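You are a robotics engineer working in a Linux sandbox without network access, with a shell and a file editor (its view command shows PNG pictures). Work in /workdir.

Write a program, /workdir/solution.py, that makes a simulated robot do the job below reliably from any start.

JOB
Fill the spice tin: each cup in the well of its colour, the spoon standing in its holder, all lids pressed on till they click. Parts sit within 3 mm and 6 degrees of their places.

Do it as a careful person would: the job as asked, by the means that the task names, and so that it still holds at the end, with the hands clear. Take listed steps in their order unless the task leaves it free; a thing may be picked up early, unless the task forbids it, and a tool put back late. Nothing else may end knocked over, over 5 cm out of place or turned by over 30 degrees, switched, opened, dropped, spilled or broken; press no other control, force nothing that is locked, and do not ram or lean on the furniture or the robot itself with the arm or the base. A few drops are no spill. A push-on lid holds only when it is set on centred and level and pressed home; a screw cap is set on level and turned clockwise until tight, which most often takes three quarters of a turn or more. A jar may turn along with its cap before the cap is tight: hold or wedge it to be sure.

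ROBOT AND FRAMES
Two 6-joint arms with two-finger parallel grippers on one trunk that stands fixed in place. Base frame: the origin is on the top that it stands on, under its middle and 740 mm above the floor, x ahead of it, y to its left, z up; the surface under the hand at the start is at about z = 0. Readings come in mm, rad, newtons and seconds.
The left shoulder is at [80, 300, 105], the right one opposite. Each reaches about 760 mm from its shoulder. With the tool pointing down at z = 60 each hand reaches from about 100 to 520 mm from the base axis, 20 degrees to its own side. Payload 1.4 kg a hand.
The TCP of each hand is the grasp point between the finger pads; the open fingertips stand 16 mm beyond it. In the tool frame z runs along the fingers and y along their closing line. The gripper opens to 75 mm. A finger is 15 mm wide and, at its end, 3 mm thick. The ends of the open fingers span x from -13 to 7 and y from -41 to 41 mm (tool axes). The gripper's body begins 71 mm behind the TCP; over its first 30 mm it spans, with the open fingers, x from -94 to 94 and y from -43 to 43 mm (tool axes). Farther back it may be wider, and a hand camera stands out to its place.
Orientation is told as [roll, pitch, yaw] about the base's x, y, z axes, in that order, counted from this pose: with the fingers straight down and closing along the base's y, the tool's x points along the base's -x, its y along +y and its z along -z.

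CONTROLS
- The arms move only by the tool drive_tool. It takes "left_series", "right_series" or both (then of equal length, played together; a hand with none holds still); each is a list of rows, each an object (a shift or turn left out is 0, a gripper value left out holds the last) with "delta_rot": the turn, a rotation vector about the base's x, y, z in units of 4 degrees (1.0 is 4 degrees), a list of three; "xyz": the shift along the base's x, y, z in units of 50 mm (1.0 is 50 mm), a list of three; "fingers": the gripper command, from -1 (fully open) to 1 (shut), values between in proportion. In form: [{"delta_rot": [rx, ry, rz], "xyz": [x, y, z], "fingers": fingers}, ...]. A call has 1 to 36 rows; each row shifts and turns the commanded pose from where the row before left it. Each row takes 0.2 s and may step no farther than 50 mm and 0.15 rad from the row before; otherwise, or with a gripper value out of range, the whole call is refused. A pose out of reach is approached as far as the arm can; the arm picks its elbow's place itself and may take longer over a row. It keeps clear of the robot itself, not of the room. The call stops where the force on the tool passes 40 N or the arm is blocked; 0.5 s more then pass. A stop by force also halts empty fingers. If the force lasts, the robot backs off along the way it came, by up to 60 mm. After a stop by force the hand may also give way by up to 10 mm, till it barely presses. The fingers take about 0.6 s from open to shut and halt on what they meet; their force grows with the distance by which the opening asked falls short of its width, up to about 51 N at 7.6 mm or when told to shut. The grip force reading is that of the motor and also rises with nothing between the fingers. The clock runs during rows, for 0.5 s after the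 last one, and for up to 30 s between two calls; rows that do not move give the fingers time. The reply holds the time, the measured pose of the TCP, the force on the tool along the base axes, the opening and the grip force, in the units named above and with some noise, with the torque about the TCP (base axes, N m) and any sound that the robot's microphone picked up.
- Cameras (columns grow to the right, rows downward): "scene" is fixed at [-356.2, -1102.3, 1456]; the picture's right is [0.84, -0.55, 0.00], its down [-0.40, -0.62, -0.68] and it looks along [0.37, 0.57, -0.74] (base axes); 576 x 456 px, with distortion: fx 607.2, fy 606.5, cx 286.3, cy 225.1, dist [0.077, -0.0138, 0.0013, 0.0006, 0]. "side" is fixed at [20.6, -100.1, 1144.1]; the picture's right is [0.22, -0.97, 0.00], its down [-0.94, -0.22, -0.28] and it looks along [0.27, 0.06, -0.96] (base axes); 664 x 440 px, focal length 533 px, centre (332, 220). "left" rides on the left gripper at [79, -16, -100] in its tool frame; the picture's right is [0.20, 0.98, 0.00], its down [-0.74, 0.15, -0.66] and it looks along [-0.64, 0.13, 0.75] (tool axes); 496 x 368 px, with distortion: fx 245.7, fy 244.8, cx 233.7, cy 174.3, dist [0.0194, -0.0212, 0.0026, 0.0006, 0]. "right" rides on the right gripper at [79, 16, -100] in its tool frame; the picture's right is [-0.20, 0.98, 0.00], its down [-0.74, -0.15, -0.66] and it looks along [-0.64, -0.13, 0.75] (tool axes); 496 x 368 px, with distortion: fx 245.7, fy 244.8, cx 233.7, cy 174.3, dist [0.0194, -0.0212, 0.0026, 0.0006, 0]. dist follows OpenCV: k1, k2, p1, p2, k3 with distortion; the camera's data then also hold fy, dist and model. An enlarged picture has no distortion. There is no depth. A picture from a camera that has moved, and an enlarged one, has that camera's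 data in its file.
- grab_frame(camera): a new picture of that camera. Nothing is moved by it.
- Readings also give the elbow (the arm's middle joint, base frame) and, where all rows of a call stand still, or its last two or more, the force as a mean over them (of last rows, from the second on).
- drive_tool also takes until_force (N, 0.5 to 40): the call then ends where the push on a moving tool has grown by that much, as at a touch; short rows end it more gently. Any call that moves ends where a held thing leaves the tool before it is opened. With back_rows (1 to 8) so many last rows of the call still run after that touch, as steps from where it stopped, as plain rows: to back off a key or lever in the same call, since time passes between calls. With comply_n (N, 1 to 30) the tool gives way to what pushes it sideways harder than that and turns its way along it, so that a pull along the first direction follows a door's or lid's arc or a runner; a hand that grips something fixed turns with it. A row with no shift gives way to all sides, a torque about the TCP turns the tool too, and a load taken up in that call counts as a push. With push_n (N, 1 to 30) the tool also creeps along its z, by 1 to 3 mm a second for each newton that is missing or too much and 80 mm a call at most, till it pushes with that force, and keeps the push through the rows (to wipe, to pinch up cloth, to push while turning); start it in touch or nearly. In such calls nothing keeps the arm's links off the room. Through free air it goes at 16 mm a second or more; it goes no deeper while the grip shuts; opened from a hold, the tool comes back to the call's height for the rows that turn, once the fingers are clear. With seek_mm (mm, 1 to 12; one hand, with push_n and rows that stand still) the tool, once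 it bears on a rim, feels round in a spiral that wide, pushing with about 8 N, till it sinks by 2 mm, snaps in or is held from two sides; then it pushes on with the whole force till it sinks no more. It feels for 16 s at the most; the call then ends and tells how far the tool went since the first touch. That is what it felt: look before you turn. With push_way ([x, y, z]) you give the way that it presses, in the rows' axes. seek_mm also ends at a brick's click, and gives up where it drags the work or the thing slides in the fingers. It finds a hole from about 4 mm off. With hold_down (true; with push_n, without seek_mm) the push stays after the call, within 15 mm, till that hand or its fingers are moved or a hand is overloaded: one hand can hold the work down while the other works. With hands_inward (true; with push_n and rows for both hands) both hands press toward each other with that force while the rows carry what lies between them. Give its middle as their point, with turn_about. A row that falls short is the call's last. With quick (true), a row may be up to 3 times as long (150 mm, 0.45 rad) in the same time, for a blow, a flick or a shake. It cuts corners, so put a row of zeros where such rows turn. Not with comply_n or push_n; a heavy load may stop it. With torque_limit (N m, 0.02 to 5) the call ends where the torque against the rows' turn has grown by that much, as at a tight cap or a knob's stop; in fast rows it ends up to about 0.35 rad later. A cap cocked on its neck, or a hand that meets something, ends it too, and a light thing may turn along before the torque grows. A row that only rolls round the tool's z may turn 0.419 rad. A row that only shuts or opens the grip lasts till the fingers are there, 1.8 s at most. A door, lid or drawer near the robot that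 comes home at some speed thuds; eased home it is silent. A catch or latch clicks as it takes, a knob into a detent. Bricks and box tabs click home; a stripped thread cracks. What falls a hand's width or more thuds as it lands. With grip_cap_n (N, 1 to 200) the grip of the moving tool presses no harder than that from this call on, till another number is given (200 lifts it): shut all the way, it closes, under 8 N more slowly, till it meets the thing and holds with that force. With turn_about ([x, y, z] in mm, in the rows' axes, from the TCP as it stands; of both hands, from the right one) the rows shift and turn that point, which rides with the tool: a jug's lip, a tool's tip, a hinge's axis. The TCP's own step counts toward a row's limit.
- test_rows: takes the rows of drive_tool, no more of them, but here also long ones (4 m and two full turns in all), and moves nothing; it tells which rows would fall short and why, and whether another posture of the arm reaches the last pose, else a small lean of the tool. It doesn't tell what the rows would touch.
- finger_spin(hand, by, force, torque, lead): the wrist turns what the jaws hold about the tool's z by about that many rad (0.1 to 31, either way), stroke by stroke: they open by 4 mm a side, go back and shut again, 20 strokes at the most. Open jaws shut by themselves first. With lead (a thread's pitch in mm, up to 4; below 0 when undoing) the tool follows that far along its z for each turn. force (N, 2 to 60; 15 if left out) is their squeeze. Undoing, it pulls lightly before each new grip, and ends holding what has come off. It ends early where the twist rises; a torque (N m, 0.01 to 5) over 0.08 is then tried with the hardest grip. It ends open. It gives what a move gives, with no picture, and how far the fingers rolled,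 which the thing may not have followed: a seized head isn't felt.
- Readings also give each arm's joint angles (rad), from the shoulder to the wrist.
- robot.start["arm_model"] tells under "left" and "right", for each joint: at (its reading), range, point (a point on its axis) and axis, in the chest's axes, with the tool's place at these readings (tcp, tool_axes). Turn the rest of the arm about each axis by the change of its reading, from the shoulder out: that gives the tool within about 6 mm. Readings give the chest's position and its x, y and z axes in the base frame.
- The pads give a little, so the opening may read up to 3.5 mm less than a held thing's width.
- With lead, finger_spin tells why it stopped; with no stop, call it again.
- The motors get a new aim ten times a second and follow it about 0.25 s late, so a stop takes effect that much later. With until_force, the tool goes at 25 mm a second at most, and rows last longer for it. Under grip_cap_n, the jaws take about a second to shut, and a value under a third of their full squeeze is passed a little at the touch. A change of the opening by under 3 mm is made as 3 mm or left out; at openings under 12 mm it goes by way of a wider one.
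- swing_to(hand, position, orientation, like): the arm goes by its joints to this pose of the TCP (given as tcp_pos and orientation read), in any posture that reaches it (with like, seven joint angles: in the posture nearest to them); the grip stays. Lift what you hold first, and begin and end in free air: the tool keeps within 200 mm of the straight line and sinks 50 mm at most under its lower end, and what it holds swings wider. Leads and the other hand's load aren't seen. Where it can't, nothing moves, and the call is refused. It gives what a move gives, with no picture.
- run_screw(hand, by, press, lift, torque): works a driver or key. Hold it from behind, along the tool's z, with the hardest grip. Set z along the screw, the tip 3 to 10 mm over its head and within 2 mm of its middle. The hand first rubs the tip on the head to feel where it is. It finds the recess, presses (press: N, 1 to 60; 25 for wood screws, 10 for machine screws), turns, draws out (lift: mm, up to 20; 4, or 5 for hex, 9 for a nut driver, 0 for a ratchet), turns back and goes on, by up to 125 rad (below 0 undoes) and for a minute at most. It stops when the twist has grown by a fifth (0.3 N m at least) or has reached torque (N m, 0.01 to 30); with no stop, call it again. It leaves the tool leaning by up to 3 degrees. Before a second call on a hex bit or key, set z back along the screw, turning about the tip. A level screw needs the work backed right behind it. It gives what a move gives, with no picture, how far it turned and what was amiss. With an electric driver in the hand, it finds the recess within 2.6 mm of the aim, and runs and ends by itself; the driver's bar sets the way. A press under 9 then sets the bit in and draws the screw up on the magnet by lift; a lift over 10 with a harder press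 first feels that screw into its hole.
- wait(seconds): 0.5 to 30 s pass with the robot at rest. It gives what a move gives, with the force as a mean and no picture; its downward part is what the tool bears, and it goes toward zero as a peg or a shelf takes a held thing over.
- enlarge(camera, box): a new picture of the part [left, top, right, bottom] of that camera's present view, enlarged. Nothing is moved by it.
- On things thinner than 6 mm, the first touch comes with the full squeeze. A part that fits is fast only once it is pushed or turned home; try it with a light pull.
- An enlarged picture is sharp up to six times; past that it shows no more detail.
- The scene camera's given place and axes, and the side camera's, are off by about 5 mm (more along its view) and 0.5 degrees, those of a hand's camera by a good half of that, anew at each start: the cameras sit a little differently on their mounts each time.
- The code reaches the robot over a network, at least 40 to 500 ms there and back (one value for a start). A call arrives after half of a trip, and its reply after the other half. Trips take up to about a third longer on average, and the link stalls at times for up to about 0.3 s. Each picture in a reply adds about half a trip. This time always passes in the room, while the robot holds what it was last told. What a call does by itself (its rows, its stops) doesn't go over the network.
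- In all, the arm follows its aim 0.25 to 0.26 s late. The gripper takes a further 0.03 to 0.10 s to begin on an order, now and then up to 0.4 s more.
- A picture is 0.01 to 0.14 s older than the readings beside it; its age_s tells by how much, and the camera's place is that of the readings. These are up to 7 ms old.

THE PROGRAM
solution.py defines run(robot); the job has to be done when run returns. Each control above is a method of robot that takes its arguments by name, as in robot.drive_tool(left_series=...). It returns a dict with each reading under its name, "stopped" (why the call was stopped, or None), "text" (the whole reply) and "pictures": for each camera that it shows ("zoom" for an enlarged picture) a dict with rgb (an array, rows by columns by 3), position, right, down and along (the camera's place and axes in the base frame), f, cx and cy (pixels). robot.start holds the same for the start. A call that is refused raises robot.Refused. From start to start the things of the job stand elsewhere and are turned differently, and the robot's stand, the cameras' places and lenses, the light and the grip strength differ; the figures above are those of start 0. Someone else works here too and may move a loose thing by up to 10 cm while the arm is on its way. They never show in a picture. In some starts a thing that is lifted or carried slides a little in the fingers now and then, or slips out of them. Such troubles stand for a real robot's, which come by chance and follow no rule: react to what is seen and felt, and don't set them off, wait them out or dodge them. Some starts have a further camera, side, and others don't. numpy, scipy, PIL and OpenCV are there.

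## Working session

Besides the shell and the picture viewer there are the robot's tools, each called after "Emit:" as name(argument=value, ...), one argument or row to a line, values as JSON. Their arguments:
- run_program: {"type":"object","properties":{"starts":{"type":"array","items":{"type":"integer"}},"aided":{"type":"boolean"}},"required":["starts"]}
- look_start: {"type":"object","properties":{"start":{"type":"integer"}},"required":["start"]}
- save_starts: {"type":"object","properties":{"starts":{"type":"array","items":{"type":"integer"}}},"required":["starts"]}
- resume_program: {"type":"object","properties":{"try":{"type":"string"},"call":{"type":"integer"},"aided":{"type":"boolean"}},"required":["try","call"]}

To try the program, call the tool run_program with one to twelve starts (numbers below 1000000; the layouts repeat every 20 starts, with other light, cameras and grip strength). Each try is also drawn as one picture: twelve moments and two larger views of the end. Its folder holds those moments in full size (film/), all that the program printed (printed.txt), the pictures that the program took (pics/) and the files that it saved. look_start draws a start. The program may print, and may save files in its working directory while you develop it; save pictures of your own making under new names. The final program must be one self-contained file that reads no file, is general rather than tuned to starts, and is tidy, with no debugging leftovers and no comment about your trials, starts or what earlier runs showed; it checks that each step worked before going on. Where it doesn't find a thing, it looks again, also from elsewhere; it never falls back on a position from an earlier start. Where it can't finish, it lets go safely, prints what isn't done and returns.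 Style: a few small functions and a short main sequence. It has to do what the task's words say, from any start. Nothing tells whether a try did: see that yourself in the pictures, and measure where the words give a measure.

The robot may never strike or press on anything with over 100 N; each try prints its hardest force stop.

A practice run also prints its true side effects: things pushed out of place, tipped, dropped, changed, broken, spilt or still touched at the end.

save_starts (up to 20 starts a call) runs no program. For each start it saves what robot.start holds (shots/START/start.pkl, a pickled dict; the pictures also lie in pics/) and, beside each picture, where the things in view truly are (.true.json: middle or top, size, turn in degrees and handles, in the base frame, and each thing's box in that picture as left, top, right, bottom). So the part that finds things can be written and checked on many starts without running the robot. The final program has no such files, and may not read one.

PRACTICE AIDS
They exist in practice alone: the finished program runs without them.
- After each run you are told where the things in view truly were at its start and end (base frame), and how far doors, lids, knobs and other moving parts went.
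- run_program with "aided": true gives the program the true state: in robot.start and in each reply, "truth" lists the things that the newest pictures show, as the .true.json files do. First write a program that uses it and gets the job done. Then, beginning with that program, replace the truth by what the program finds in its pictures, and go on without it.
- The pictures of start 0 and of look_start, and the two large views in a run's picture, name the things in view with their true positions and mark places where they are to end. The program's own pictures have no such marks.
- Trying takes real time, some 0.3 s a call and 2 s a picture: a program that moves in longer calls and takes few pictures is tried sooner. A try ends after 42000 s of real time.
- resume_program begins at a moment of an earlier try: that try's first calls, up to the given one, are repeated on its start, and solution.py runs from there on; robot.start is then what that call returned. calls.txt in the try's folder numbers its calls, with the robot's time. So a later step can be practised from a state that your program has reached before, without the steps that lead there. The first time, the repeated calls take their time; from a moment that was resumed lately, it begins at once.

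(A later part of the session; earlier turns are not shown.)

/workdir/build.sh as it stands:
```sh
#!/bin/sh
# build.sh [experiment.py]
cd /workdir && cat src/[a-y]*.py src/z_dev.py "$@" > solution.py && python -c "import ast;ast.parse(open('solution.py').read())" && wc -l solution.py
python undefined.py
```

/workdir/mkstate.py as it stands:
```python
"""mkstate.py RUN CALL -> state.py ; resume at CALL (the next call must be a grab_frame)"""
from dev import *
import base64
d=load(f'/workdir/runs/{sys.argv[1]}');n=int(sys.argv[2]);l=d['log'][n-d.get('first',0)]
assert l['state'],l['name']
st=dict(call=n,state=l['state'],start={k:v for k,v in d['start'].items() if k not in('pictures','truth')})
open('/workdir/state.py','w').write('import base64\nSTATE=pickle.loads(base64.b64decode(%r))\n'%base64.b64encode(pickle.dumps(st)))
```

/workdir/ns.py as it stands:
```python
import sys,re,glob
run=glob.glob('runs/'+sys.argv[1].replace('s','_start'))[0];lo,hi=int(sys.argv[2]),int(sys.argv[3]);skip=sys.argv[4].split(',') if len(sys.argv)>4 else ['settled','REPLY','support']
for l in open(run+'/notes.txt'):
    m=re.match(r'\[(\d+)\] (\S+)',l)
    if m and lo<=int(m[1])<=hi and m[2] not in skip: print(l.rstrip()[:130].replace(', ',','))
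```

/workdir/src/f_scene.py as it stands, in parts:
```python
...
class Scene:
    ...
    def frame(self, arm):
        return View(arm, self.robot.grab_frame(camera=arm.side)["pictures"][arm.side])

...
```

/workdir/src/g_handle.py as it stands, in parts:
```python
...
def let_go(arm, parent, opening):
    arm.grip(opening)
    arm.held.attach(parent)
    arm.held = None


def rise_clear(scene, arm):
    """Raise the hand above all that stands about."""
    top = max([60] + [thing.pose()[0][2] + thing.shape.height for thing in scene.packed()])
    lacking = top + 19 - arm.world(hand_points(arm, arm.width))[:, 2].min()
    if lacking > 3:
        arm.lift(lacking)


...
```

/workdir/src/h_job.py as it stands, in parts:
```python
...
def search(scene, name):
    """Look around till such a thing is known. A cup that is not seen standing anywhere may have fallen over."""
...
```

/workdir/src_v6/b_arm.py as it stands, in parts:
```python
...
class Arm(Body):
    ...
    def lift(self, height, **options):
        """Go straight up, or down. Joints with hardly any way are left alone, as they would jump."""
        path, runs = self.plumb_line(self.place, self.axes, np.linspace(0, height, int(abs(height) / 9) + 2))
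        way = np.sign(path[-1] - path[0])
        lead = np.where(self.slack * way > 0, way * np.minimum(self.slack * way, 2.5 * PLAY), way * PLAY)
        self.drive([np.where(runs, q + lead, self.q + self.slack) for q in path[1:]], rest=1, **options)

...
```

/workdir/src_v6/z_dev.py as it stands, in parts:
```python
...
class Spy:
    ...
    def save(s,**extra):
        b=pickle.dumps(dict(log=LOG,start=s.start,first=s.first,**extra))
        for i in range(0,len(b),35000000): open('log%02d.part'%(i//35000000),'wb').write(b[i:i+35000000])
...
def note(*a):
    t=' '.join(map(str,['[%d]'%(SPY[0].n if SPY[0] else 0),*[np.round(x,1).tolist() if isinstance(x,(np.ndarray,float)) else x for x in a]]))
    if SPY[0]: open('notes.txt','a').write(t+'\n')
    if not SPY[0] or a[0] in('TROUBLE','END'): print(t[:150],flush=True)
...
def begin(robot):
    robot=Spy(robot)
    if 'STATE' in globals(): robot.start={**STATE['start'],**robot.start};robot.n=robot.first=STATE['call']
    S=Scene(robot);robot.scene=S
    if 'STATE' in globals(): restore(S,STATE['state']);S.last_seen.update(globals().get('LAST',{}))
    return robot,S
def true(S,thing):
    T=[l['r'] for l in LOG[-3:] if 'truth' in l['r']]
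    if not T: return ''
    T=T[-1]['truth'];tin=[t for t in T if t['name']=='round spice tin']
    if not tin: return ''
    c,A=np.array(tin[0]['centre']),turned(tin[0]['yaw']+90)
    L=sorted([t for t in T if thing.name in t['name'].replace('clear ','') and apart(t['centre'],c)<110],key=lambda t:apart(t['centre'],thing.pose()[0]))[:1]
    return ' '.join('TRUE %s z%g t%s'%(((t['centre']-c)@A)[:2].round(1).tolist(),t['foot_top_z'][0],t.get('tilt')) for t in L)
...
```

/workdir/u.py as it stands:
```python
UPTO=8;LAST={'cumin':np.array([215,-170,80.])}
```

Emit:
run_program(
  starts=[504,509,530,531,532,533,534,535,536,537],
  aided=true,
)

```text
start 504: the program ran to its end; ended at 1472 s after 819 calls; force stops 0; side effects: none; picture: runs/062_start504/film.png
truly, at the start (base frame, mm): round spice tin middle [361.0, -272.0, 25.0], turned -89.0 degrees; little brass spoon middle [447.0, 208.0, 30.0], turned -88.0 degrees; mustard cup middle [250.0, -76.0, 25.0], turned -88.0 degrees; masoor cup middle [246.0, 16.0, 25.0], turned -88.0 degrees; turmeric cup middle [242.0, 108.0, 25.0], turned -88.0 degrees; fennel cup middle [239.0, 200.0, 25.0], turned -88.0 degrees; cumin cup middle [354.0, -72.0, 25.0], turned -88.0 degrees; chilli cup middle [350.0, 20.0, 25.0], turned -88.0 degrees; urad cup middle [346.0, 112.0, 25.0], turned -88.0 degrees; clear cup lid middle [343.0, 204.0, 16.0], turned -88.0 degrees; clear cup lid middle [458.0, -68.0, 16.0], turned -88.0 degrees; clear cup lid middle [450.0, 116.0, 16.0], turned -88.0 degrees; clear cup lid middle [240.0, -447.0, 16.0], turned -89.0 degrees; clear cup lid middle [344.0, -445.0, 16.0], turned -89.0 degrees; clear cup lid middle [448.0, -442.0, 16.0], turned -89.0 degrees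; big window lid middle [346.0, -620.0, 30.0], turned -89.0 degrees
truly, at the end (base frame, mm): round spice tin middle [363.0, -271.0, 25.0], turned -89.0 degrees; little brass spoon middle [445.0, -270.0, 38.0], turned -89.0 degrees; mustard cup middle [416.0, -239.0, 25.0], turned -92.0 degrees; masoor cup middle [309.0, -242.0, 25.0], turned -173.0 degrees; turmeric cup middle [363.0, -271.0, 25.0], turned -148.0 degrees; fennel cup middle [362.0, -211.0, 25.0], turned 116.0 degrees; cumin cup middle [310.0, -304.0, 25.0], turned -112.0 degrees; chilli cup middle [365.0, -332.0, 25.0], turned -70.0 degrees; urad cup middle [416.0, -301.0, 25.0], turned 173.0 degrees; clear cup lid middle [310.0, -304.0, 53.0], turned 174.0 degrees; clear cup lid middle [416.0, -239.0, 53.0], turned -108.0 degrees; clear cup lid middle [365.0, -332.0, 53.0], turned -173.0 degrees; clear cup lid middle [362.0, -211.0, 53.0], turned -161.0 degrees; clear cup lid middle [309.0, -242.0, 53.0], turned -36.0 degrees; clear cup lid middle [363.0, -271.0, 53.0], turned -55.0 degrees; clear cup lid middle [416.0, -301.0, 53.0], turned -71.0 degrees
[753] TROUBLE the lid of the masoor cup: the lid did not click
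[819] END []

start 509: the program ran to its end; ended at 1383 s after 768 calls; force stops 0; side effects: none; picture: runs/062_start509/film.png
truly, at the start (base frame, mm): round spice tin middle [404.0, -248.0, 25.0], turned -88.0 degrees; little brass spoon middle [464.0, 210.0, 30.0], turned -92.0 degrees; mustard cup middle [243.0, -56.0, 25.0], turned -92.0 degrees; masoor cup middle [247.0, 36.0, 25.0], turned -92.0 degrees; turmeric cup middle [251.0, 127.0, 25.0], turned -92.0 degrees; fennel cup middle [255.0, 219.0, 25.0], turned -92.0 degrees; cumin cup middle [347.0, -61.0, 25.0], turned -92.0 degrees; chilli cup middle [351.0, 31.0, 25.0], turned -92.0 degrees; urad cup middle [355.0, 123.0, 25.0], turned -92.0 degrees; clear cup lid middle [359.0, 215.0, 16.0], turned -92.0 degrees; clear cup lid middle [451.0, -65.0, 16.0], turned -92.0 degrees; clear cup lid middle [455.0, 27.0, 16.0], turned -92.0 degrees; clear cup lid middle [459.0, 118.0, 16.0], turned -92.0 degrees; clear cup lid middle [260.0, -425.0, 16.0], turned -90.0 degrees; clear cup lid middle [364.0, -425.0, 16.0], turned -90.0 degrees; clear cup lid middle [468.0, -425.0, 16.0], turned -90.0 degrees
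truly, at the end (base frame, mm): round spice tin middle [406.0, -248.0, 25.0], turned -88.0 degrees; little brass spoon middle [487.0, -245.0, 38.0], turned -88.0 degrees; mustard cup middle [457.0, -216.0, 25.0], turned -97.0 degrees; masoor cup middle [351.0, -219.0, 25.0], turned -177.0 degrees; turmeric cup middle [405.0, -248.0, 25.0], turned -148.0 degrees; fennel cup middle [404.0, -186.0, 25.0], turned 116.0 degrees; cumin cup middle [353.0, -281.0, 25.0], turned -117.0 degrees; chilli cup middle [408.0, -308.0, 25.0], turned -62.0 degrees; urad cup middle [459.0, -278.0, 25.0], turned -171.0 degrees; clear cup lid middle [404.0, -186.0, 53.0], turned -174.0 degrees; clear cup lid middle [457.0, -216.0, 53.0], turned -114.0 degrees; clear cup lid middle [408.0, -308.0, 53.0], turned -172.0 degrees; clear cup lid middle [353.0, -281.0, 53.0], turned 179.0 degrees; clear cup lid middle [351.0, -219.0, 53.0], turned -43.0 degrees; clear cup lid middle [405.0, -248.0, 53.0], turned -61.0 degrees; clear cup lid middle [459.0, -278.0, 53.0], turned -71.0 degrees
[768] END []

start 530: the program ran to its end; ended at 1059 s after 662 calls; force stops 0; side effects: none; picture: runs/062_start530/film.png
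truly, at the start (base frame, mm): round spice tin middle [312.0, -303.0, 25.0], turned -87.0 degrees; little brass spoon middle [418.0, 153.0, 30.0], turned -90.0 degrees; mustard cup middle [210.0, -123.0, 25.0], turned -90.0 degrees; masoor cup middle [210.0, -31.0, 25.0], turned -90.0 degrees; turmeric cup middle [210.0, 61.0, 25.0], turned -90.0 degrees; fennel cup middle [210.0, 153.0, 25.0], turned -90.0 degrees; cumin cup middle [314.0, -123.0, 25.0], turned -90.0 degrees; chilli cup middle [314.0, -31.0, 25.0], turned -90.0 degrees; urad cup middle [314.0, 61.0, 25.0], turned -90.0 degrees; clear cup lid middle [314.0, 153.0, 16.0], turned -90.0 degrees; clear cup lid middle [418.0, -123.0, 16.0], turned -90.0 degrees; clear cup lid middle [418.0, -31.0, 16.0], turned -90.0 degrees; clear cup lid middle [418.0, 61.0, 16.0], turned -90.0 degrees; clear cup lid middle [210.0, -475.0, 16.0], turned -90.0 degrees; clear cup lid middle [314.0, -475.0, 16.0], turned -90.0 degrees; clear cup lid middle [418.0, -475.0, 16.0], turned -90.0 degrees
truly, at the end (base frame, mm): round spice tin middle [313.0, -304.0, 25.0], turned -87.0 degrees; little brass spoon middle [395.0, -300.0, 38.0], turned -86.0 degrees; mustard cup middle [364.0, -271.0, 25.0], turned -91.0 degrees; masoor cup middle [258.0, -277.0, 25.0], turned -175.0 degrees; turmeric cup middle [312.0, -304.0, 25.0], turned -163.0 degrees; fennel cup middle [310.0, -244.0, 25.0], turned 119.0 degrees; cumin cup middle [262.0, -337.0, 25.0], turned -109.0 degrees; chilli cup middle [315.0, -365.0, 25.0], turned 122.0 degrees; urad cup middle [367.0, -332.0, 25.0], turned 164.0 degrees; clear cup lid middle [258.0, -277.0, 53.0], turned 157.0 degrees; clear cup lid middle [367.0, -332.0, 53.0], turned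 -123.0 degrees; clear cup lid middle [315.0, -365.0, 53.0], turned -144.0 degrees; clear cup lid middle [262.0, -337.0, 53.0], turned -173.0 degrees; clear cup lid middle [310.0, -244.0, 53.0], turned -25.0 degrees; clear cup lid middle [312.0, -304.0, 53.0], turned -53.0 degrees; clear cup lid middle [364.0, -271.0, 53.0], turned -57.0 degrees
[154] TROUBLE the urad cup: the urad is not to be seen
[353] TROUBLE squaring the spoon again: the spoon's bowl is not in line with the fingers
[662] END []

start 531: the program ran to its end; ended at 1525 s after 957 calls; force stops 0; side effects: none; picture: runs/062_start531/film.png
truly, at the start (base frame, mm): round spice tin middle [400.0, -115.0, 25.0], turned -98.0 degrees; little brass spoon middle [451.0, 371.0, 30.0], turned -88.0 degrees; mustard cup middle [252.0, 89.0, 25.0], turned -88.0 degrees; masoor cup middle [249.0, 181.0, 25.0], turned -88.0 degrees; turmeric cup middle [246.0, 273.0, 25.0], turned -88.0 degrees; fennel cup middle [243.0, 365.0, 25.0], turned -88.0 degrees; cumin cup middle [355.0, 92.0, 25.0], turned -88.0 degrees; chilli cup middle [353.0, 184.0, 25.0], turned -88.0 degrees; urad cup middle [350.0, 276.0, 25.0], turned -88.0 degrees; clear cup lid middle [347.0, 368.0, 16.0], turned -88.0 degrees; clear cup lid middle [459.0, 95.0, 16.0], turned -88.0 degrees; clear cup lid middle [457.0, 187.0, 16.0], turned -88.0 degrees; clear cup lid middle [454.0, 279.0, 16.0], turned -88.0 degrees; clear cup lid middle [239.0, -297.0, 16.0], turned -90.0 degrees; clear cup lid middle [343.0, -297.0, 16.0], turned -90.0 degrees; clear cup lid middle [447.0, -297.0, 16.0], turned -90.0 degrees
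truly, at the end (base frame, mm): round spice tin middle [400.0, -115.0, 25.0], turned -98.0 degrees; little brass spoon middle [480.0, -127.0, 38.0], turned -99.0 degrees; mustard cup middle [456.0, -93.0, 25.0], turned -111.0 degrees; masoor cup middle [353.0, -78.0, 25.0], turned 125.0 degrees; turmeric cup middle [399.0, -115.0, 25.0], turned 164.0 degrees; fennel cup middle [408.0, -54.0, 25.0], turned -152.0 degrees; cumin cup middle [342.0, -137.0, 25.0], turned -135.0 degrees; chilli cup middle [390.0, -176.0, 25.0], turned -140.0 degrees; urad cup middle [447.0, -153.0, 25.0], turned 128.0 degrees; clear cup lid middle [408.0, -54.0, 53.0], turned 154.0 degrees; clear cup lid middle [447.0, -153.0, 53.0], turned -175.0 degrees; clear cup lid middle [456.0, -93.0, 53.0], turned -179.0 degrees; clear cup lid middle [390.0, -176.0, 53.0], turned 159.0 degrees; clear cup lid middle [353.0, -78.0, 53.0], turned -41.0 degrees; clear cup lid middle [399.0, -115.0, 53.0], turned -61.0 degrees; clear cup lid middle [342.0, -137.0, 53.0], turned -66.0 degrees
[291] TROUBLE the chilli cup: stopped in row 7 (left hand): the held thing left the tool; the commanded pose is now the measured one
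[581] TROUBLE the lid of the urad cup: the lid is not to be seen
[957] END []

start 532: the program ran to its end; ended at 1550 s after 898 calls; force stops 0; side effects: none; picture: runs/062_start532/film.png
truly, at the start (base frame, mm): round spice tin middle [375.0, -151.0, 25.0], turned -96.0 degrees; little brass spoon middle [455.0, 309.0, 30.0], turned -95.0 degrees; mustard cup middle [225.0, 51.0, 25.0], turned -95.0 degrees; masoor cup middle [233.0, 142.0, 25.0], turned -95.0 degrees; turmeric cup middle [240.0, 234.0, 25.0], turned -95.0 degrees; fennel cup middle [247.0, 326.0, 25.0], turned -95.0 degrees; cumin cup middle [329.0, 42.0, 25.0], turned -95.0 degrees; chilli cup middle [336.0, 134.0, 25.0], turned -95.0 degrees; urad cup middle [344.0, 226.0, 25.0], turned -95.0 degrees; clear cup lid middle [351.0, 318.0, 16.0], turned -95.0 degrees; clear cup lid middle [433.0, 34.0, 16.0], turned -95.0 degrees; clear cup lid middle [440.0, 126.0, 16.0], turned -95.0 degrees; clear cup lid middle [447.0, 218.0, 16.0], turned -95.0 degrees; clear cup lid middle [249.0, -339.0, 16.0], turned -90.0 degrees; clear cup lid middle [353.0, -338.0, 16.0], turned -90.0 degrees; clear cup lid middle [457.0, -337.0, 16.0], turned -90.0 degrees
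truly, at the end (base frame, mm): round spice tin middle [377.0, -151.0, 25.0], turned -96.0 degrees; little brass spoon middle [458.0, -160.0, 38.0], turned -96.0 degrees; mustard cup middle [433.0, -127.0, 25.0], turned -122.0 degrees; masoor cup middle [328.0, -116.0, 25.0], turned 158.0 degrees; turmeric cup middle [376.0, -151.0, 25.0], turned 168.0 degrees; fennel cup middle [383.0, -90.0, 25.0], turned -146.0 degrees; cumin cup middle [321.0, -176.0, 25.0], turned 166.0 degrees; chilli cup middle [372.0, -212.0, 25.0], turned -137.0 degrees; urad cup middle [427.0, -188.0, 25.0], turned 89.0 degrees; clear cup lid middle [328.0, -116.0, 53.0], turned 161.0 degrees; clear cup lid middle [321.0, -176.0, 53.0], turned 178.0 degrees; clear cup lid middle [383.0, -90.0, 53.0], turned 171.0 degrees; clear cup lid middle [376.0, -151.0, 53.0], turned -48.0 degrees; clear cup lid middle [427.0, -188.0, 53.0], turned -60.0 degrees; clear cup lid middle [433.0, -127.0, 53.0], turned -57.0 degrees; big window lid middle [377.0, -151.0, 68.0], turned -27.0 degrees
[320] TROUBLE the cumin cup: the cumin is not to be seen
[898] END []

start 533: the program ran to its end; ended at 1207 s after 802 calls; force stops 0; side effects: none; picture: runs/062_start533/film.png
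truly, at the start (base frame, mm): round spice tin middle [359.0, -201.0, 25.0], turned -79.0 degrees; little brass spoon middle [456.0, 272.0, 30.0], turned -90.0 degrees; mustard cup middle [245.0, -3.0, 25.0], turned -90.0 degrees; masoor cup middle [246.0, 89.0, 25.0], turned -90.0 degrees; turmeric cup middle [247.0, 181.0, 25.0], turned -90.0 degrees; fennel cup middle [248.0, 273.0, 25.0], turned -90.0 degrees; chilli cup middle [350.0, 88.0, 25.0], turned -90.0 degrees; urad cup middle [351.0, 180.0, 25.0], turned -90.0 degrees; clear cup lid middle [352.0, 272.0, 16.0], turned -90.0 degrees; clear cup lid middle [453.0, -4.0, 16.0], turned -90.0 degrees; clear cup lid middle [454.0, 88.0, 16.0], turned -90.0 degrees; clear cup lid middle [455.0, 180.0, 16.0], turned -90.0 degrees; clear cup lid middle [241.0, -400.0, 16.0], turned -87.0 degrees; clear cup lid middle [345.0, -395.0, 16.0], turned -87.0 degrees; clear cup lid middle [449.0, -389.0, 16.0], turned -87.0 degrees; big window lid middle [352.0, -569.0, 30.0], turned -87.0 degrees
truly, at the end (base frame, mm): round spice tin middle [360.0, -201.0, 25.0], turned -80.0 degrees; little brass spoon middle [441.0, -187.0, 38.0], turned -80.0 degrees; mustard cup middle [407.0, -161.0, 25.0], turned -91.0 degrees; masoor cup middle [302.0, -181.0, 25.0], turned -174.0 degrees; turmeric cup middle [359.0, -201.0, 25.0], turned -51.0 degrees; fennel cup middle [349.0, -141.0, 25.0], turned -94.0 degrees; cumin cup middle [313.0, -242.0, 25.0], turned -118.0 degrees; chilli cup middle [371.0, -261.0, 25.0], turned -54.0 degrees; urad cup middle [418.0, -223.0, 25.0], turned -80.0 degrees; clear cup lid middle [349.0, -141.0, 53.0], turned -170.0 degrees; clear cup lid middle [407.0, -161.0, 53.0], turned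 -108.0 degrees; clear cup lid middle [371.0, -261.0, 53.0], turned -172.0 degrees; clear cup lid middle [313.0, -242.0, 53.0], turned -178.0 degrees; clear cup lid middle [302.0, -181.0, 53.0], turned -29.0 degrees; clear cup lid middle [359.0, -201.0, 53.0], turned -50.0 degrees; clear cup lid middle [418.0, -223.0, 53.0], turned -61.0 degrees
[150] TROUBLE the turmeric cup: the turmeric is not where it was
[802] END []

start 534: the program ran to its end; ended at 1749 s after 1036 calls; force stops 0; side effects: none; picture: runs/062_start534/film.png
truly, at the start (base frame, mm): round spice tin middle [385.0, -101.0, 25.0], turned -89.0 degrees; mustard cup middle [240.0, 97.0, 25.0], turned -92.0 degrees; masoor cup middle [242.0, 189.0, 25.0], turned -92.0 degrees; turmeric cup middle [245.0, 281.0, 25.0], turned -92.0 degrees; fennel cup middle [248.0, 373.0, 25.0], turned -92.0 degrees; cumin cup middle [344.0, 94.0, 25.0], turned -92.0 degrees; chilli cup middle [346.0, 186.0, 25.0], turned -92.0 degrees; urad cup middle [349.0, 278.0, 25.0], turned -92.0 degrees; clear cup lid middle [352.0, 370.0, 16.0], turned -92.0 degrees; clear cup lid middle [448.0, 91.0, 16.0], turned -92.0 degrees; clear cup lid middle [450.0, 183.0, 16.0], turned -92.0 degrees; clear cup lid middle [453.0, 275.0, 16.0], turned -92.0 degrees; clear cup lid middle [246.0, -290.0, 16.0], turned -88.0 degrees; clear cup lid middle [350.0, -285.0, 16.0], turned -88.0 degrees; clear cup lid middle [454.0, -281.0, 16.0], turned -88.0 degrees; big window lid middle [355.0, -460.0, 30.0], turned -88.0 degrees
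truly, at the end (base frame, mm): round spice tin middle [387.0, -102.0, 25.0], turned -89.0 degrees; mustard cup middle [440.0, -71.0, 25.0], turned -107.0 degrees; masoor cup middle [332.0, -73.0, 25.0], turned 138.0 degrees; turmeric cup middle [386.0, -102.0, 25.0], turned 161.0 degrees; fennel cup middle [384.0, -40.0, 25.0], turned -136.0 degrees; cumin cup middle [334.0, -134.0, 25.0], turned -179.0 degrees; chilli cup middle [388.0, -164.0, 25.0], turned -137.0 degrees; urad cup middle [441.0, -131.0, 25.0], turned 135.0 degrees; clear cup lid middle [384.0, -40.0, 53.0], turned 155.0 degrees; clear cup lid middle [440.0, -71.0, 53.0], turned -171.0 degrees; clear cup lid middle [388.0, -164.0, 53.0], turned 173.0 degrees; clear cup lid middle [334.0, -134.0, 53.0], turned 167.0 degrees; clear cup lid middle [332.0, -73.0, 53.0], turned -46.0 degrees; clear cup lid middle [386.0, -102.0, 53.0], turned -60.0 degrees; clear cup lid middle [441.0, -131.0, 53.0], turned -67.0 degrees; big window lid middle [387.0, -102.0, 68.0], turned -29.0 degrees
[146] TROUBLE the turmeric cup: the turmeric is not to be seen
[400] TROUBLE the chilli cup: the chilli does not go in
[1036] END []

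start 535: the program ran to its end; ended at 2227 s after 1128 calls; force stops 0; side effects: none; picture: runs/062_start535/film.png
truly, at the start (base frame, mm): round spice tin middle [383.0, -100.0, 25.0], turned -87.0 degrees; little brass spoon middle [442.0, 367.0, 30.0], turned -86.0 degrees; mustard cup middle [253.0, 77.0, 25.0], turned -86.0 degrees; masoor cup middle [247.0, 169.0, 25.0], turned -86.0 degrees; turmeric cup middle [240.0, 260.0, 25.0], turned -86.0 degrees; fennel cup middle [234.0, 352.0, 25.0], turned -86.0 degrees; cumin cup middle [357.0, 84.0, 25.0], turned -86.0 degrees; chilli cup middle [350.0, 176.0, 25.0], turned -86.0 degrees; urad cup middle [344.0, 268.0, 25.0], turned -86.0 degrees; clear cup lid middle [338.0, 359.0, 16.0], turned -86.0 degrees; clear cup lid middle [460.0, 91.0, 16.0], turned -86.0 degrees; clear cup lid middle [454.0, 183.0, 16.0], turned -86.0 degrees; clear cup lid middle [448.0, 275.0, 16.0], turned -86.0 degrees; clear cup lid middle [254.0, -275.0, 16.0], turned -91.0 degrees; clear cup lid middle [358.0, -276.0, 16.0], turned -91.0 degrees; clear cup lid middle [462.0, -278.0, 16.0], turned -91.0 degrees
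truly, at the end (base frame, mm): round spice tin middle [383.0, -99.0, 25.0], turned -88.0 degrees; little brass spoon middle [465.0, -97.0, 38.0], turned -88.0 degrees; mustard cup middle [435.0, -67.0, 25.0], turned -99.0 degrees; masoor cup middle [329.0, -70.0, 25.0], turned 146.0 degrees; turmeric cup middle [382.0, -99.0, 25.0], turned 171.0 degrees; fennel cup middle [381.0, -37.0, 25.0], turned -149.0 degrees; cumin cup middle [331.0, -131.0, 25.0], turned -176.0 degrees; chilli cup middle [385.0, -160.0, 25.0], turned -127.0 degrees; urad cup middle [438.0, -128.0, 25.0], turned 147.0 degrees; clear cup lid middle [329.0, -70.0, 53.0], turned 168.0 degrees; clear cup lid middle [385.0, -160.0, 53.0], turned -171.0 degrees; clear cup lid middle [331.0, -131.0, 53.0], turned -172.0 degrees; clear cup lid middle [381.0, -37.0, 53.0], turned 178.0 degrees; clear cup lid middle [382.0, -99.0, 53.0], turned -60.0 degrees; clear cup lid middle [438.0, -128.0, 53.0], turned -74.0 degrees; clear cup lid middle [435.0, -67.0, 53.0], turned -63.0 degrees
[654] TROUBLE the masoor cup: the masoor does not go in
[1128] END []

start 536: the program ran to its end; ended at 1490 s after 922 calls; force stops 0; side effects: none; picture: runs/062_start536/film.png
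truly, at the start (base frame, mm): round spice tin middle [402.0, -98.0, 25.0], turned -90.0 degrees; little brass spoon middle [442.0, 372.0, 30.0], turned -88.0 degrees; mustard cup middle [245.0, 88.0, 25.0], turned -88.0 degrees; masoor cup middle [242.0, 180.0, 25.0], turned -88.0 degrees; turmeric cup middle [238.0, 272.0, 25.0], turned -88.0 degrees; fennel cup middle [234.0, 364.0, 25.0], turned -88.0 degrees; cumin cup middle [349.0, 92.0, 25.0], turned -88.0 degrees; chilli cup middle [346.0, 184.0, 25.0], turned -88.0 degrees; urad cup middle [342.0, 276.0, 25.0], turned -88.0 degrees; clear cup lid middle [338.0, 368.0, 16.0], turned -88.0 degrees; clear cup lid middle [453.0, 96.0, 16.0], turned -88.0 degrees; clear cup lid middle [449.0, 188.0, 16.0], turned -88.0 degrees; clear cup lid middle [446.0, 280.0, 16.0], turned -88.0 degrees; clear cup lid middle [239.0, -269.0, 16.0], turned -91.0 degrees; clear cup lid middle [343.0, -271.0, 16.0], turned -91.0 degrees; clear cup lid middle [447.0, -273.0, 16.0], turned -91.0 degrees
truly, at the end (base frame, mm): round spice tin middle [402.0, -98.0, 25.0], turned -90.0 degrees; little brass spoon middle [485.0, -99.0, 38.0], turned -90.0 degrees; mustard cup middle [457.0, -68.0, 25.0], turned -103.0 degrees; masoor cup middle [349.0, -68.0, 25.0], turned 142.0 degrees; turmeric cup middle [401.0, -99.0, 25.0], turned 64.0 degrees; fennel cup middle [403.0, -36.0, 25.0], turned -152.0 degrees; cumin cup middle [349.0, -128.0, 25.0], turned -122.0 degrees; chilli cup middle [402.0, -158.0, 25.0], turned -134.0 degrees; urad cup middle [456.0, -129.0, 25.0], turned 132.0 degrees; clear cup lid middle [349.0, -68.0, 53.0], turned 159.0 degrees; clear cup lid middle [402.0, -158.0, 53.0], turned -175.0 degrees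; clear cup lid middle [349.0, -128.0, 53.0], turned -179.0 degrees; clear cup lid middle [403.0, -36.0, 53.0], turned 174.0 degrees; clear cup lid middle [401.0, -99.0, 53.0], turned -59.0 degrees; clear cup lid middle [456.0, -129.0, 53.0], turned -76.0 degrees; clear cup lid middle [457.0, -68.0, 53.0], turned -67.0 degrees
[170] TROUBLE the turmeric cup: the turmeric is not to be seen
[621] TROUBLE the lid of the chilli cup: the lid is not to be seen
[922] END []

start 537: the program ran to its end; ended at 1446 s after 813 calls; force stops 0; side effects: none; picture: runs/062_start537/film.png
truly, at the start (base frame, mm): round spice tin middle [407.0, -197.0, 25.0], turned -90.0 degrees; little brass spoon middle [468.0, 253.0, 30.0], turned -90.0 degrees; mustard cup middle [260.0, -23.0, 25.0], turned -90.0 degrees; masoor cup middle [260.0, 69.0, 25.0], turned -90.0 degrees; turmeric cup middle [260.0, 161.0, 25.0], turned -90.0 degrees; fennel cup middle [260.0, 253.0, 25.0], turned -90.0 degrees; cumin cup middle [364.0, -23.0, 25.0], turned -90.0 degrees; chilli cup middle [364.0, 69.0, 25.0], turned -90.0 degrees; urad cup middle [364.0, 161.0, 25.0], turned -90.0 degrees; clear cup lid middle [364.0, 253.0, 16.0], turned -90.0 degrees; clear cup lid middle [468.0, -23.0, 16.0], turned -90.0 degrees; clear cup lid middle [468.0, 69.0, 16.0], turned -90.0 degrees; clear cup lid middle [468.0, 161.0, 16.0], turned -90.0 degrees; clear cup lid middle [239.0, -387.0, 16.0], turned -87.0 degrees; clear cup lid middle [343.0, -383.0, 16.0], turned -87.0 degrees; clear cup lid middle [447.0, -378.0, 16.0], turned -87.0 degrees
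truly, at the end (base frame, mm): round spice tin middle [407.0, -197.0, 25.0], turned -90.0 degrees; little brass spoon middle [489.0, -197.0, 38.0], turned -91.0 degrees; mustard cup middle [460.0, -167.0, 25.0], turned -94.0 degrees; masoor cup middle [354.0, -167.0, 25.0], turned 178.0 degrees; turmeric cup middle [406.0, -196.0, 25.0], turned -135.0 degrees; fennel cup middle [408.0, -136.0, 25.0], turned -85.0 degrees; cumin cup middle [353.0, -228.0, 25.0], turned -118.0 degrees; chilli cup middle [406.0, -259.0, 25.0], turned -70.0 degrees; urad cup middle [460.0, -229.0, 25.0], turned 179.0 degrees; clear cup lid middle [353.0, -228.0, 53.0], turned -177.0 degrees; clear cup lid middle [460.0, -229.0, 53.0], turned -115.0 degrees; clear cup lid middle [460.0, -167.0, 53.0], turned -150.0 degrees; clear cup lid middle [406.0, -259.0, 53.0], turned -171.0 degrees; clear cup lid middle [354.0, -167.0, 53.0], turned -38.0 degrees; clear cup lid middle [408.0, -136.0, 53.0], turned -46.0 degrees; clear cup lid middle [406.0, -196.0, 53.0], turned -58.0 degrees
[743] TROUBLE the lid of the masoor cup: the lid is not to be seen
[813] END []
```

```bash
cd /workdir; cp -r src src_v7; cat > sq.py <<'E'
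import glob,re,sys
for f in sorted(glob.glob(f'runs/{sys.argv[1]}_*/notes.txt')):
    cur=''
    for l in open(f):
        m=re.match(r'\[(\d+)\] (twist|pinched|turned|squared|TROUBLE squ\w+) (.*)',l)
        if not m: continue
        t=re.search(r'TRUE yaw (-?\d+)',l);t=t[1] if t else '?'
        w=m[3].split(' TRUE')[0]
        if m[2]=='twist':
            a=w.split();cur='ac%3d est%4d true%4s'%(float(a[1])-float(a[2]),float(a[3]),t)
        elif m[2] in('pinched',): cur+=' | w%5s y%4s'%(w.strip(),t)
        elif m[2]!='turned': print(f[14:17],cur,'| est',w.strip().split(',')[-1][:8],'true',t)
E
python sq.py 062; python ns.py 062s535 585 675 settled,REPLY,support | cut -c1-110
```

```text
504 ac 89 est -86 true -86 | w  4.8 y-101 | est  -10.2] true 0
504 ac 89 est  -1 true  -1 | w  4.8 y -16 | est  -1.5] true 0
509 ac 90 est -86 true -86 | w  4.8 y-101 | est  -10.5] true 0
509 ac 89 est  -9 true  -9 | w  4.8 y -25 | est  -9.4] true 0
530 ac 90 est -96 true -95 | w  4.8 y-113 | est  1.0] true 3
530 ac 89 est   3 true   4 | w 13.4 y  -9 | est the spoo true ?
530 ac 89 est  -9 true  -9 | w  4.4 y -24 | est  -10.2] true 1
531 ac  0 est  63 true  65 | w 14.7 y  64 | est  -0.1] true 0
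531 ac 89 est  -7 true  -8 | w  4.6 y -25 | est  -0.7] true -1
532 ac  0 est  64 true  64 | w 14.8 y  64 | est  -0.4] true 0
532 ac 89 est   7 true   4 | w  4.8 y  -9 | est  -9.5] true 0
533 ac  0 est  58 true  57 | w 14.8 y  57 | est  0.1] true -1
533 ac 89 est  -3 true  -5 | w  4.7 y -18 | est  -1.0] true 0
534 ac  0 est  65 true  63 | w 14.6 y  67 | est  0.4] true 1
534 ac 89 est -11 true -11 | w  4.7 y -26 | est  3.0] true 0
535 ac  0 est  53 true  55 | w 14.7 y  52 | est  -0.0] true 0
535 ac 89 est -11 true -12 | w  4.6 y -26 | est  -0.7] true 0
536 ac  0 est  59 true  59 | w 14.6 y  60 | est  0.0] true 1
536 ac 89 est -20 true  -4 | w  4.4 y -15 | est  18.8] true 0
537 ac  0 est  65 true  65 | w 14.8 y  66 | est  -0.3] true 1
537 ac 89 est -10 true -11 | w  4.6 y -26 | est  -9.3] true -1
[591] mouth [0.8,1.8,12.7] [-0.3,-0.3] TRUE [-51.9,32.8] z16 t1
[594] sunk [1.5,0.7,6.1] [-0.6,-0.2] [1.3,0.7,10.3] TRUE [-50.9,31.8] z10 t1
[606] mouth [0.4,0.9,10.7] [-0.2,0.2] TRUE [-51.9,32.8] z14 t1
[609] sunk [1.7,1.2,7.0] [-0.4,0.2] [2.3,-0.2,10.3] TRUE [-50.9,32.8] z10 t1
[621] mouth [-2.5,0.0,18.1] [0.1,-0.3] TRUE [-55.0,30.9] z22 t1
[624] sunk [-1.5,1.1,18.0] [-1.4,-1.7] [0.6,-2.5,20.7] TRUE [-55.0,29.9] z21 t2
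[636] mouth [-3.4,-1.2,18.2] [0.8,0.3] TRUE [-56.0,30.0] z22 t1
[639] sunk [-2.2,-0.0,18.1] [-0.9,-1.1] [-0.1,-1.8,19.6] TRUE [-55.0,29.9] z21 t2
[651] mouth [0.9,-0.7,5.8] [-0.4,0.5] TRUE [-52.0,29.8] z9 t1
[654] sunk [1.0,-0.7,5.7] [-0.5,0.5] [1.5,0.1,11.0] TRUE [-52.0,29.8] z9 t1
[654] TROUBLE the masoor cup: the masoor does not go in
[663] fetch masoor [195.0,-61.3,0.0] 10
[666] hover masoor [1.1,-0.7,0.0] 10 [-0.0,-0.0,2.4]
[669] over masoor [0.5,-3.4,13.5] 2.6
[673] over masoor [-0.2,-2.0,15.8] 2.5
[674] down [0.3,-1.7,-0.4]
```

```bash
cd /workdir && python ns.py 062s535 535 654 REPLY,support | cut -c1-100 | awk '/settled/{printf "%s ",$3; next}{print}'; python ns.py 062s534 300 400 REPLY,support | cut -c1-100| awk '/settled/{printf "%s ",$3; next}{print}'; cat t11.py
```

```text
[535] hover masoor [15.4,-18.2,-0.0] 10 [-0.0,-0.0,2.8]
[538] hover masoor [0.5,-0.6,0.0] 10 [-0.0,-0.0,2.5]
[541] over masoor [0.7,-1.8,18.4] 2.5
[542] down [1.1,-2.3,-0.8]
[545] gripped 55.2 [0.9,-0.1,-2.1] [0.1,0.2,-0.0]
[547] lifted [1.3,0.1,-2.3] [0.2,0.1,-0.0]
[550] top [-1.7,-3.4,77.0] [-0.1,1.9]
[-0.5,0.8,13.9] [555] mouth [1.3,0.8,14.0] [0.1,-0.2] TRUE [-50.9,31.8] z17 t1
[0.1,-0.7,15.0] [565] mouth [0.2,-0.8,14.6] [-0.3,-0.1] TRUE [-53.0,29.9] z18 t1
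[568] sunk [0.8,-1.4,5.3] [-0.6,0.2] [1.2,0.3,9.3] TRUE [-52.0,29.8] z9 t1
[-0.0,-0.9,12.2] [576] mouth [-0.2,-1.1,12.1] [0.1,-0.2] TRUE [-53.0,29.9] z16 t1
[579] sunk [0.5,-1.3,5.3] [-0.2,-0.1] [2.0,0.1,9.3] TRUE [-52.0,29.8] z9 t1
[0.6,1.0,13.1] [591] mouth [0.8,1.8,12.7] [-0.3,-0.3] TRUE [-51.9,32.8] z16 t1
[594] sunk [1.5,0.7,6.1] [-0.6,-0.2] [1.3,0.7,10.3] TRUE [-50.9,31.8] z10 t1
[0.9,1.3,11.1] [606] mouth [0.4,0.9,10.7] [-0.2,0.2] TRUE [-51.9,32.8] z14 t1
[609] sunk [1.7,1.2,7.0] [-0.4,0.2] [2.3,-0.2,10.3] TRUE [-50.9,32.8] z10 t1
[-2.6,-0.5,18.1] [621] mouth [-2.5,0.0,18.1] [0.1,-0.3] TRUE [-55.0,30.9] z22 t1
[624] sunk [-1.5,1.1,18.0] [-1.4,-1.7] [0.6,-2.5,20.7] TRUE [-55.0,29.9] z21 t2
[-2.5,-0.3,18.9] [636] mouth [-3.4,-1.2,18.2] [0.8,0.3] TRUE [-56.0,30.0] z22 t1
[639] sunk [-2.2,-0.0,18.1] [-0.9,-1.1] [-0.1,-1.8,19.6] TRUE [-55.0,29.9] z21 t2
[0.7,0.4,6.4] [651] mouth [0.9,-0.7,5.8] [-0.4,0.5] TRUE [-52.0,29.8] z9 t1
[654] sunk [1.0,-0.7,5.7] [-0.5,0.5] [1.5,0.1,11.0] TRUE [-52.0,29.8] z9 t1
[654] TROUBLE the masoor cup: the masoor does not go in
[301] over chilli [-0.4,-1.4,17.2] 1.6
[302] down [-0.1,-1.3,-0.7]
[305] gripped 54.6 [0.2,0.1,-0.9] [-0.0,-0.2,0.0]
[307] lifted [0.6,-0.2,-0.8] [0.6,0.1,-0.1]
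[310] top [1.0,-2.2,77.9] [-0.6,0.0]
[-1.7,-0.1,17.5] [321] mouth [-0.0,-1.9,17.6] [-0.0,0.5] TRUE [-0.1,-63.0] z21 t0
[-0.6,0.8,10.6] [333] mouth [-0.5,0.7,10.5] [-0.0,-0.2] TRUE [-0.1,-61.0] z14 t1
[336] sunk [1.1,1.2,5.9] [-0.4,-0.4] [0.8,1.1,9.7] TRUE [1.0,-60.0] z9 t1
[0.3,-0.2,12.3] [342] mouth [0.7,-0.2,12.0] [0.1,0.2] TRUE [1.9,-61.0] z15 t0
[345] sunk [1.0,1.0,5.8] [-0.3,-0.0] [0.8,0.8,10.5] TRUE [1.0,-60.0] z9 t0
[-1.6,-0.5,13.7] [349] mouth [-1.6,-0.5,13.8] [-0.1,0.1] TRUE [-1.1,-62.0] z17 t0
[352] sunk [-0.0,1.2,5.3] [-0.5,-0.4] [0.3,0.4,9.2] TRUE [-0.0,-60.0] z9 t1
[-0.5,-0.1,12.0] [358] mouth [-0.6,-0.1,11.8] [-0.0,0.0] TRUE [-0.1,-61.0] z15 t0
[361] sunk [1.0,1.3,5.7] [-0.6,-0.4] [0.6,0.8,10.7] TRUE [1.0,-60.0] z9 t1
[-3.6,-2.3,18.4] [373] mouth [-4.2,-2.7,18.2] [0.5,0.2] TRUE [-3.1,-64.0] z21 t0
[-1.0,0.2,8.8] [385] mouth [-0.8,0.5,8.9] [-0.4,-0.7] TRUE [-0.1,-61.0] z12 t1
[388] sunk [-0.0,1.6,5.7] [-1.0,-1.1] [0.3,0.0,13.1] TRUE [-0.0,-60.0] z8 t2
[0.0,0.9,7.4] [400] mouth [-0.3,1.1,7.1] [-0.7,-0.8] TRUE [-0.0,-60.0] z9 t2
[400] TROUBLE the chilli cup: the chilli does not go in
from show import *
run=sys.argv[1];side=sys.argv[2];lo,hi=map(int,sys.argv[3:5])
d=load(f'/workdir/runs/{run}');a=Arm(Fake(d['start']),side);prev=None
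for i,l in enumerate(d['log']):
    n=i+1+d.get('first',0);r=l['r']
    if 'left_tcp_pos' not in r: continue
    q0,p0,A0=a.q,a.read_tcp,a.read_axes;a.read(r)
    if l['name']=='drive_tool' and side+'_series' in l['kw'] and lo<=n<=hi:
        rows=l['kw'][side+'_series'];cmd=50*np.sum([x['xyz'] for x in rows],0)
        foot=lambda p,A:p+A@np.array([0,0,7])-43*UP
        rv=rotvec(a.read_axes@A0.T)
        print(n,len(rows),'cmd',cmd.round(1),'got',(a.read_tcp-p0).round(1),'foot',(a.read_tcp-p0+np.cross(rv,-48*UP)).round(1),'dq',((a.q-q0)*1000).round().astype(int),'F',a.force.round())
```

```bash
cd /workdir && cat > t83.py <<'E'
import glob,re,collections,numpy as np,sys
Z=collections.defaultdict(list)
for f in sorted(sum([glob.glob(f'runs/{r}_*/notes.txt') for r in sys.argv[1:]],[])):
    what='spoon'
    for l in open(f):
        m=re.match(r'\[(\d+)\] fetch (\w+)',l)
        if m: what=m[2] if m[2] in('lid','big') else 'cup'
        m=re.match(r'\[(\d+)\] sunk (\[.*?\]) (\[.*?\]) (\[.*?\])(?:.* z(\d+))?',l)
        if m and m[5]: Z[what].append((int(m[5]),eval(m[2])[2],eval(m[4])[2]))
for k,v in Z.items():
    v=np.array(v);print(k)
    for z in sorted(set(v[:,0])): u=v[v[:,0]==z];print('  true',z,len(u),'est',np.percentile(u[:,1],[0,50,100]).round(1),'F',np.median(u[:,2]).round(1))
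E
python t83.py 044 049 055 062; cat > x13.py <<'E'
def run(robot):
    robot,S=begin(robot);arm=S.right;cup=arm.held
    def show(t): S.frame(arm);note('TROUBLE',t,arm.place,arm.force,true(S,cup))
    try:
        show('start')
        if MODE=='push':
            for k in range(2): arm.lift(-5);show('push')
        let_go(arm,S.tin,61);show('open');rise_clear(S,arm);show('up')
    finally: robot.save()
E
echo "MODE='open'" > u.py; python mkstate.py 062_start534 334 && ./build.sh state.py u.py x13.py
```

```text
spoon
  true 18.0 1 est [-3.5 -3.5 -3.5] F 1.0
  true 19.0 8 est [-4.3 -3.8 -3.1] F 1.4
  true 20.0 5 est [-3.4 -1.9 -1.6] F 0.8
  true 21.0 6 est [-4.  -1.   2.2] F 1.2
  true 22.0 4 est [-2.  -0.7  0.9] F 1.5
  true 23.0 3 est [-0.2  0.1  1.5] F 0.9
  true 24.0 3 est [1.2 1.7 2.1] F 1.5
  true 25.0 2 est [1.  1.6 2.2] F 1.0
  true 26.0 1 est [4.6 4.6 4.6] F 1.2
  true 27.0 1 est [4.2 4.2 4.2] F 0.0
cup
  true 4.0 213 est [-0.9  0.2  1.1] F 4.3
  true 5.0 4 est [0.8 1.6 1.9] F -0.2
  true 6.0 1 est [2.6 2.6 2.6] F 1.2
  true 7.0 2 est [2.8 3.2 3.5] F 3.4
  true 8.0 1 est [5.7 5.7 5.7] F 13.1
  true 9.0 7 est [5.3 5.7 5.9] F 9.7
  true 10.0 2 est [6.1 6.6 7. ] F 10.3
  true 21.0 2 est [18.  18.  18.1] F 20.2
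lid
  true 40.0 11 est [0.3 1.  2.3] F 7.6
  true 41.0 131 est [0.2 1.2 3.1] F 6.6
  true 42.0 75 est [0.6 1.5 3.3] F 4.4
  true 43.0 6 est [2.8 3.  3.8] F 6.2
  true 44.0 1 est [3.7 3.7 3.7] F 10.0
1785 solution.py
```

Emit:
resume_program(
  try="062_start534",
  call=334,
  aided=true,
)

```text
start 534: the program ran to its end; ended at 558 s after 5 calls; force stops 0; side effects: none; picture: runs/063_start534/film.png
truly, at the start (base frame, mm): round spice tin middle [385.0, -101.0, 25.0], turned -89.0 degrees; mustard cup middle [240.0, 97.0, 25.0], turned -92.0 degrees; masoor cup middle [242.0, 189.0, 25.0], turned -92.0 degrees; turmeric cup middle [245.0, 281.0, 25.0], turned -92.0 degrees; fennel cup middle [248.0, 373.0, 25.0], turned -92.0 degrees; cumin cup middle [344.0, 94.0, 25.0], turned -92.0 degrees; chilli cup middle [346.0, 186.0, 25.0], turned -92.0 degrees; urad cup middle [349.0, 278.0, 25.0], turned -92.0 degrees; clear cup lid middle [352.0, 370.0, 16.0], turned -92.0 degrees; clear cup lid middle [448.0, 91.0, 16.0], turned -92.0 degrees; clear cup lid middle [450.0, 183.0, 16.0], turned -92.0 degrees; clear cup lid middle [453.0, 275.0, 16.0], turned -92.0 degrees; clear cup lid middle [246.0, -290.0, 16.0], turned -88.0 degrees; clear cup lid middle [350.0, -285.0, 16.0], turned -88.0 degrees; clear cup lid middle [454.0, -281.0, 16.0], turned -88.0 degrees; big window lid middle [355.0, -460.0, 30.0], turned -88.0 degrees
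truly, at the end (base frame, mm): round spice tin middle [387.0, -98.0, 25.0], turned -89.0 degrees; little brass spoon middle [471.0, -98.0, 38.0], turned -102.0 degrees; mustard cup middle [440.0, -68.0, 25.0], turned -108.0 degrees; masoor cup middle [243.0, 189.0, 25.0], turned -92.0 degrees; turmeric cup middle [388.0, -97.0, 25.0], turned 159.0 degrees; fennel cup middle [248.0, 373.0, 25.0], turned -92.0 degrees; cumin cup middle [344.0, 94.0, 25.0], turned -92.0 degrees; chilli cup middle [388.0, -158.0, 25.0], turned -168.0 degrees; urad cup middle [442.0, -128.0, 25.0], turned 134.0 degrees; clear cup lid middle [352.0, 370.0, 16.0], turned -92.0 degrees; clear cup lid middle [448.0, 91.0, 16.0], turned -92.0 degrees; clear cup lid middle [450.0, 183.0, 16.0], turned -92.0 degrees; clear cup lid middle [453.0, 275.0, 16.0], turned -92.0 degrees; clear cup lid middle [246.0, -290.0, 16.0], turned -88.0 degrees; clear cup lid middle [350.0, -285.0, 16.0], turned -88.0 degrees; clear cup lid middle [454.0, -281.0, 16.0], turned -88.0 degrees
[335] TROUBLE start [387.9, -164.6, 56.7] [1.0, 0.3, 10.2] TRUE [1.0, -60.0] z9 t1
[337] TROUBLE open [388.2, -160.2, 57.8] [0.7, -0.3, 9.2] TRUE [-0.0, -60.0] z4 t0
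[339] TROUBLE up [392.1, -162.6, 99.9] [-1.1, -1.0, -2.1] TRUE [-0.0, -60.0] z4 t0
```

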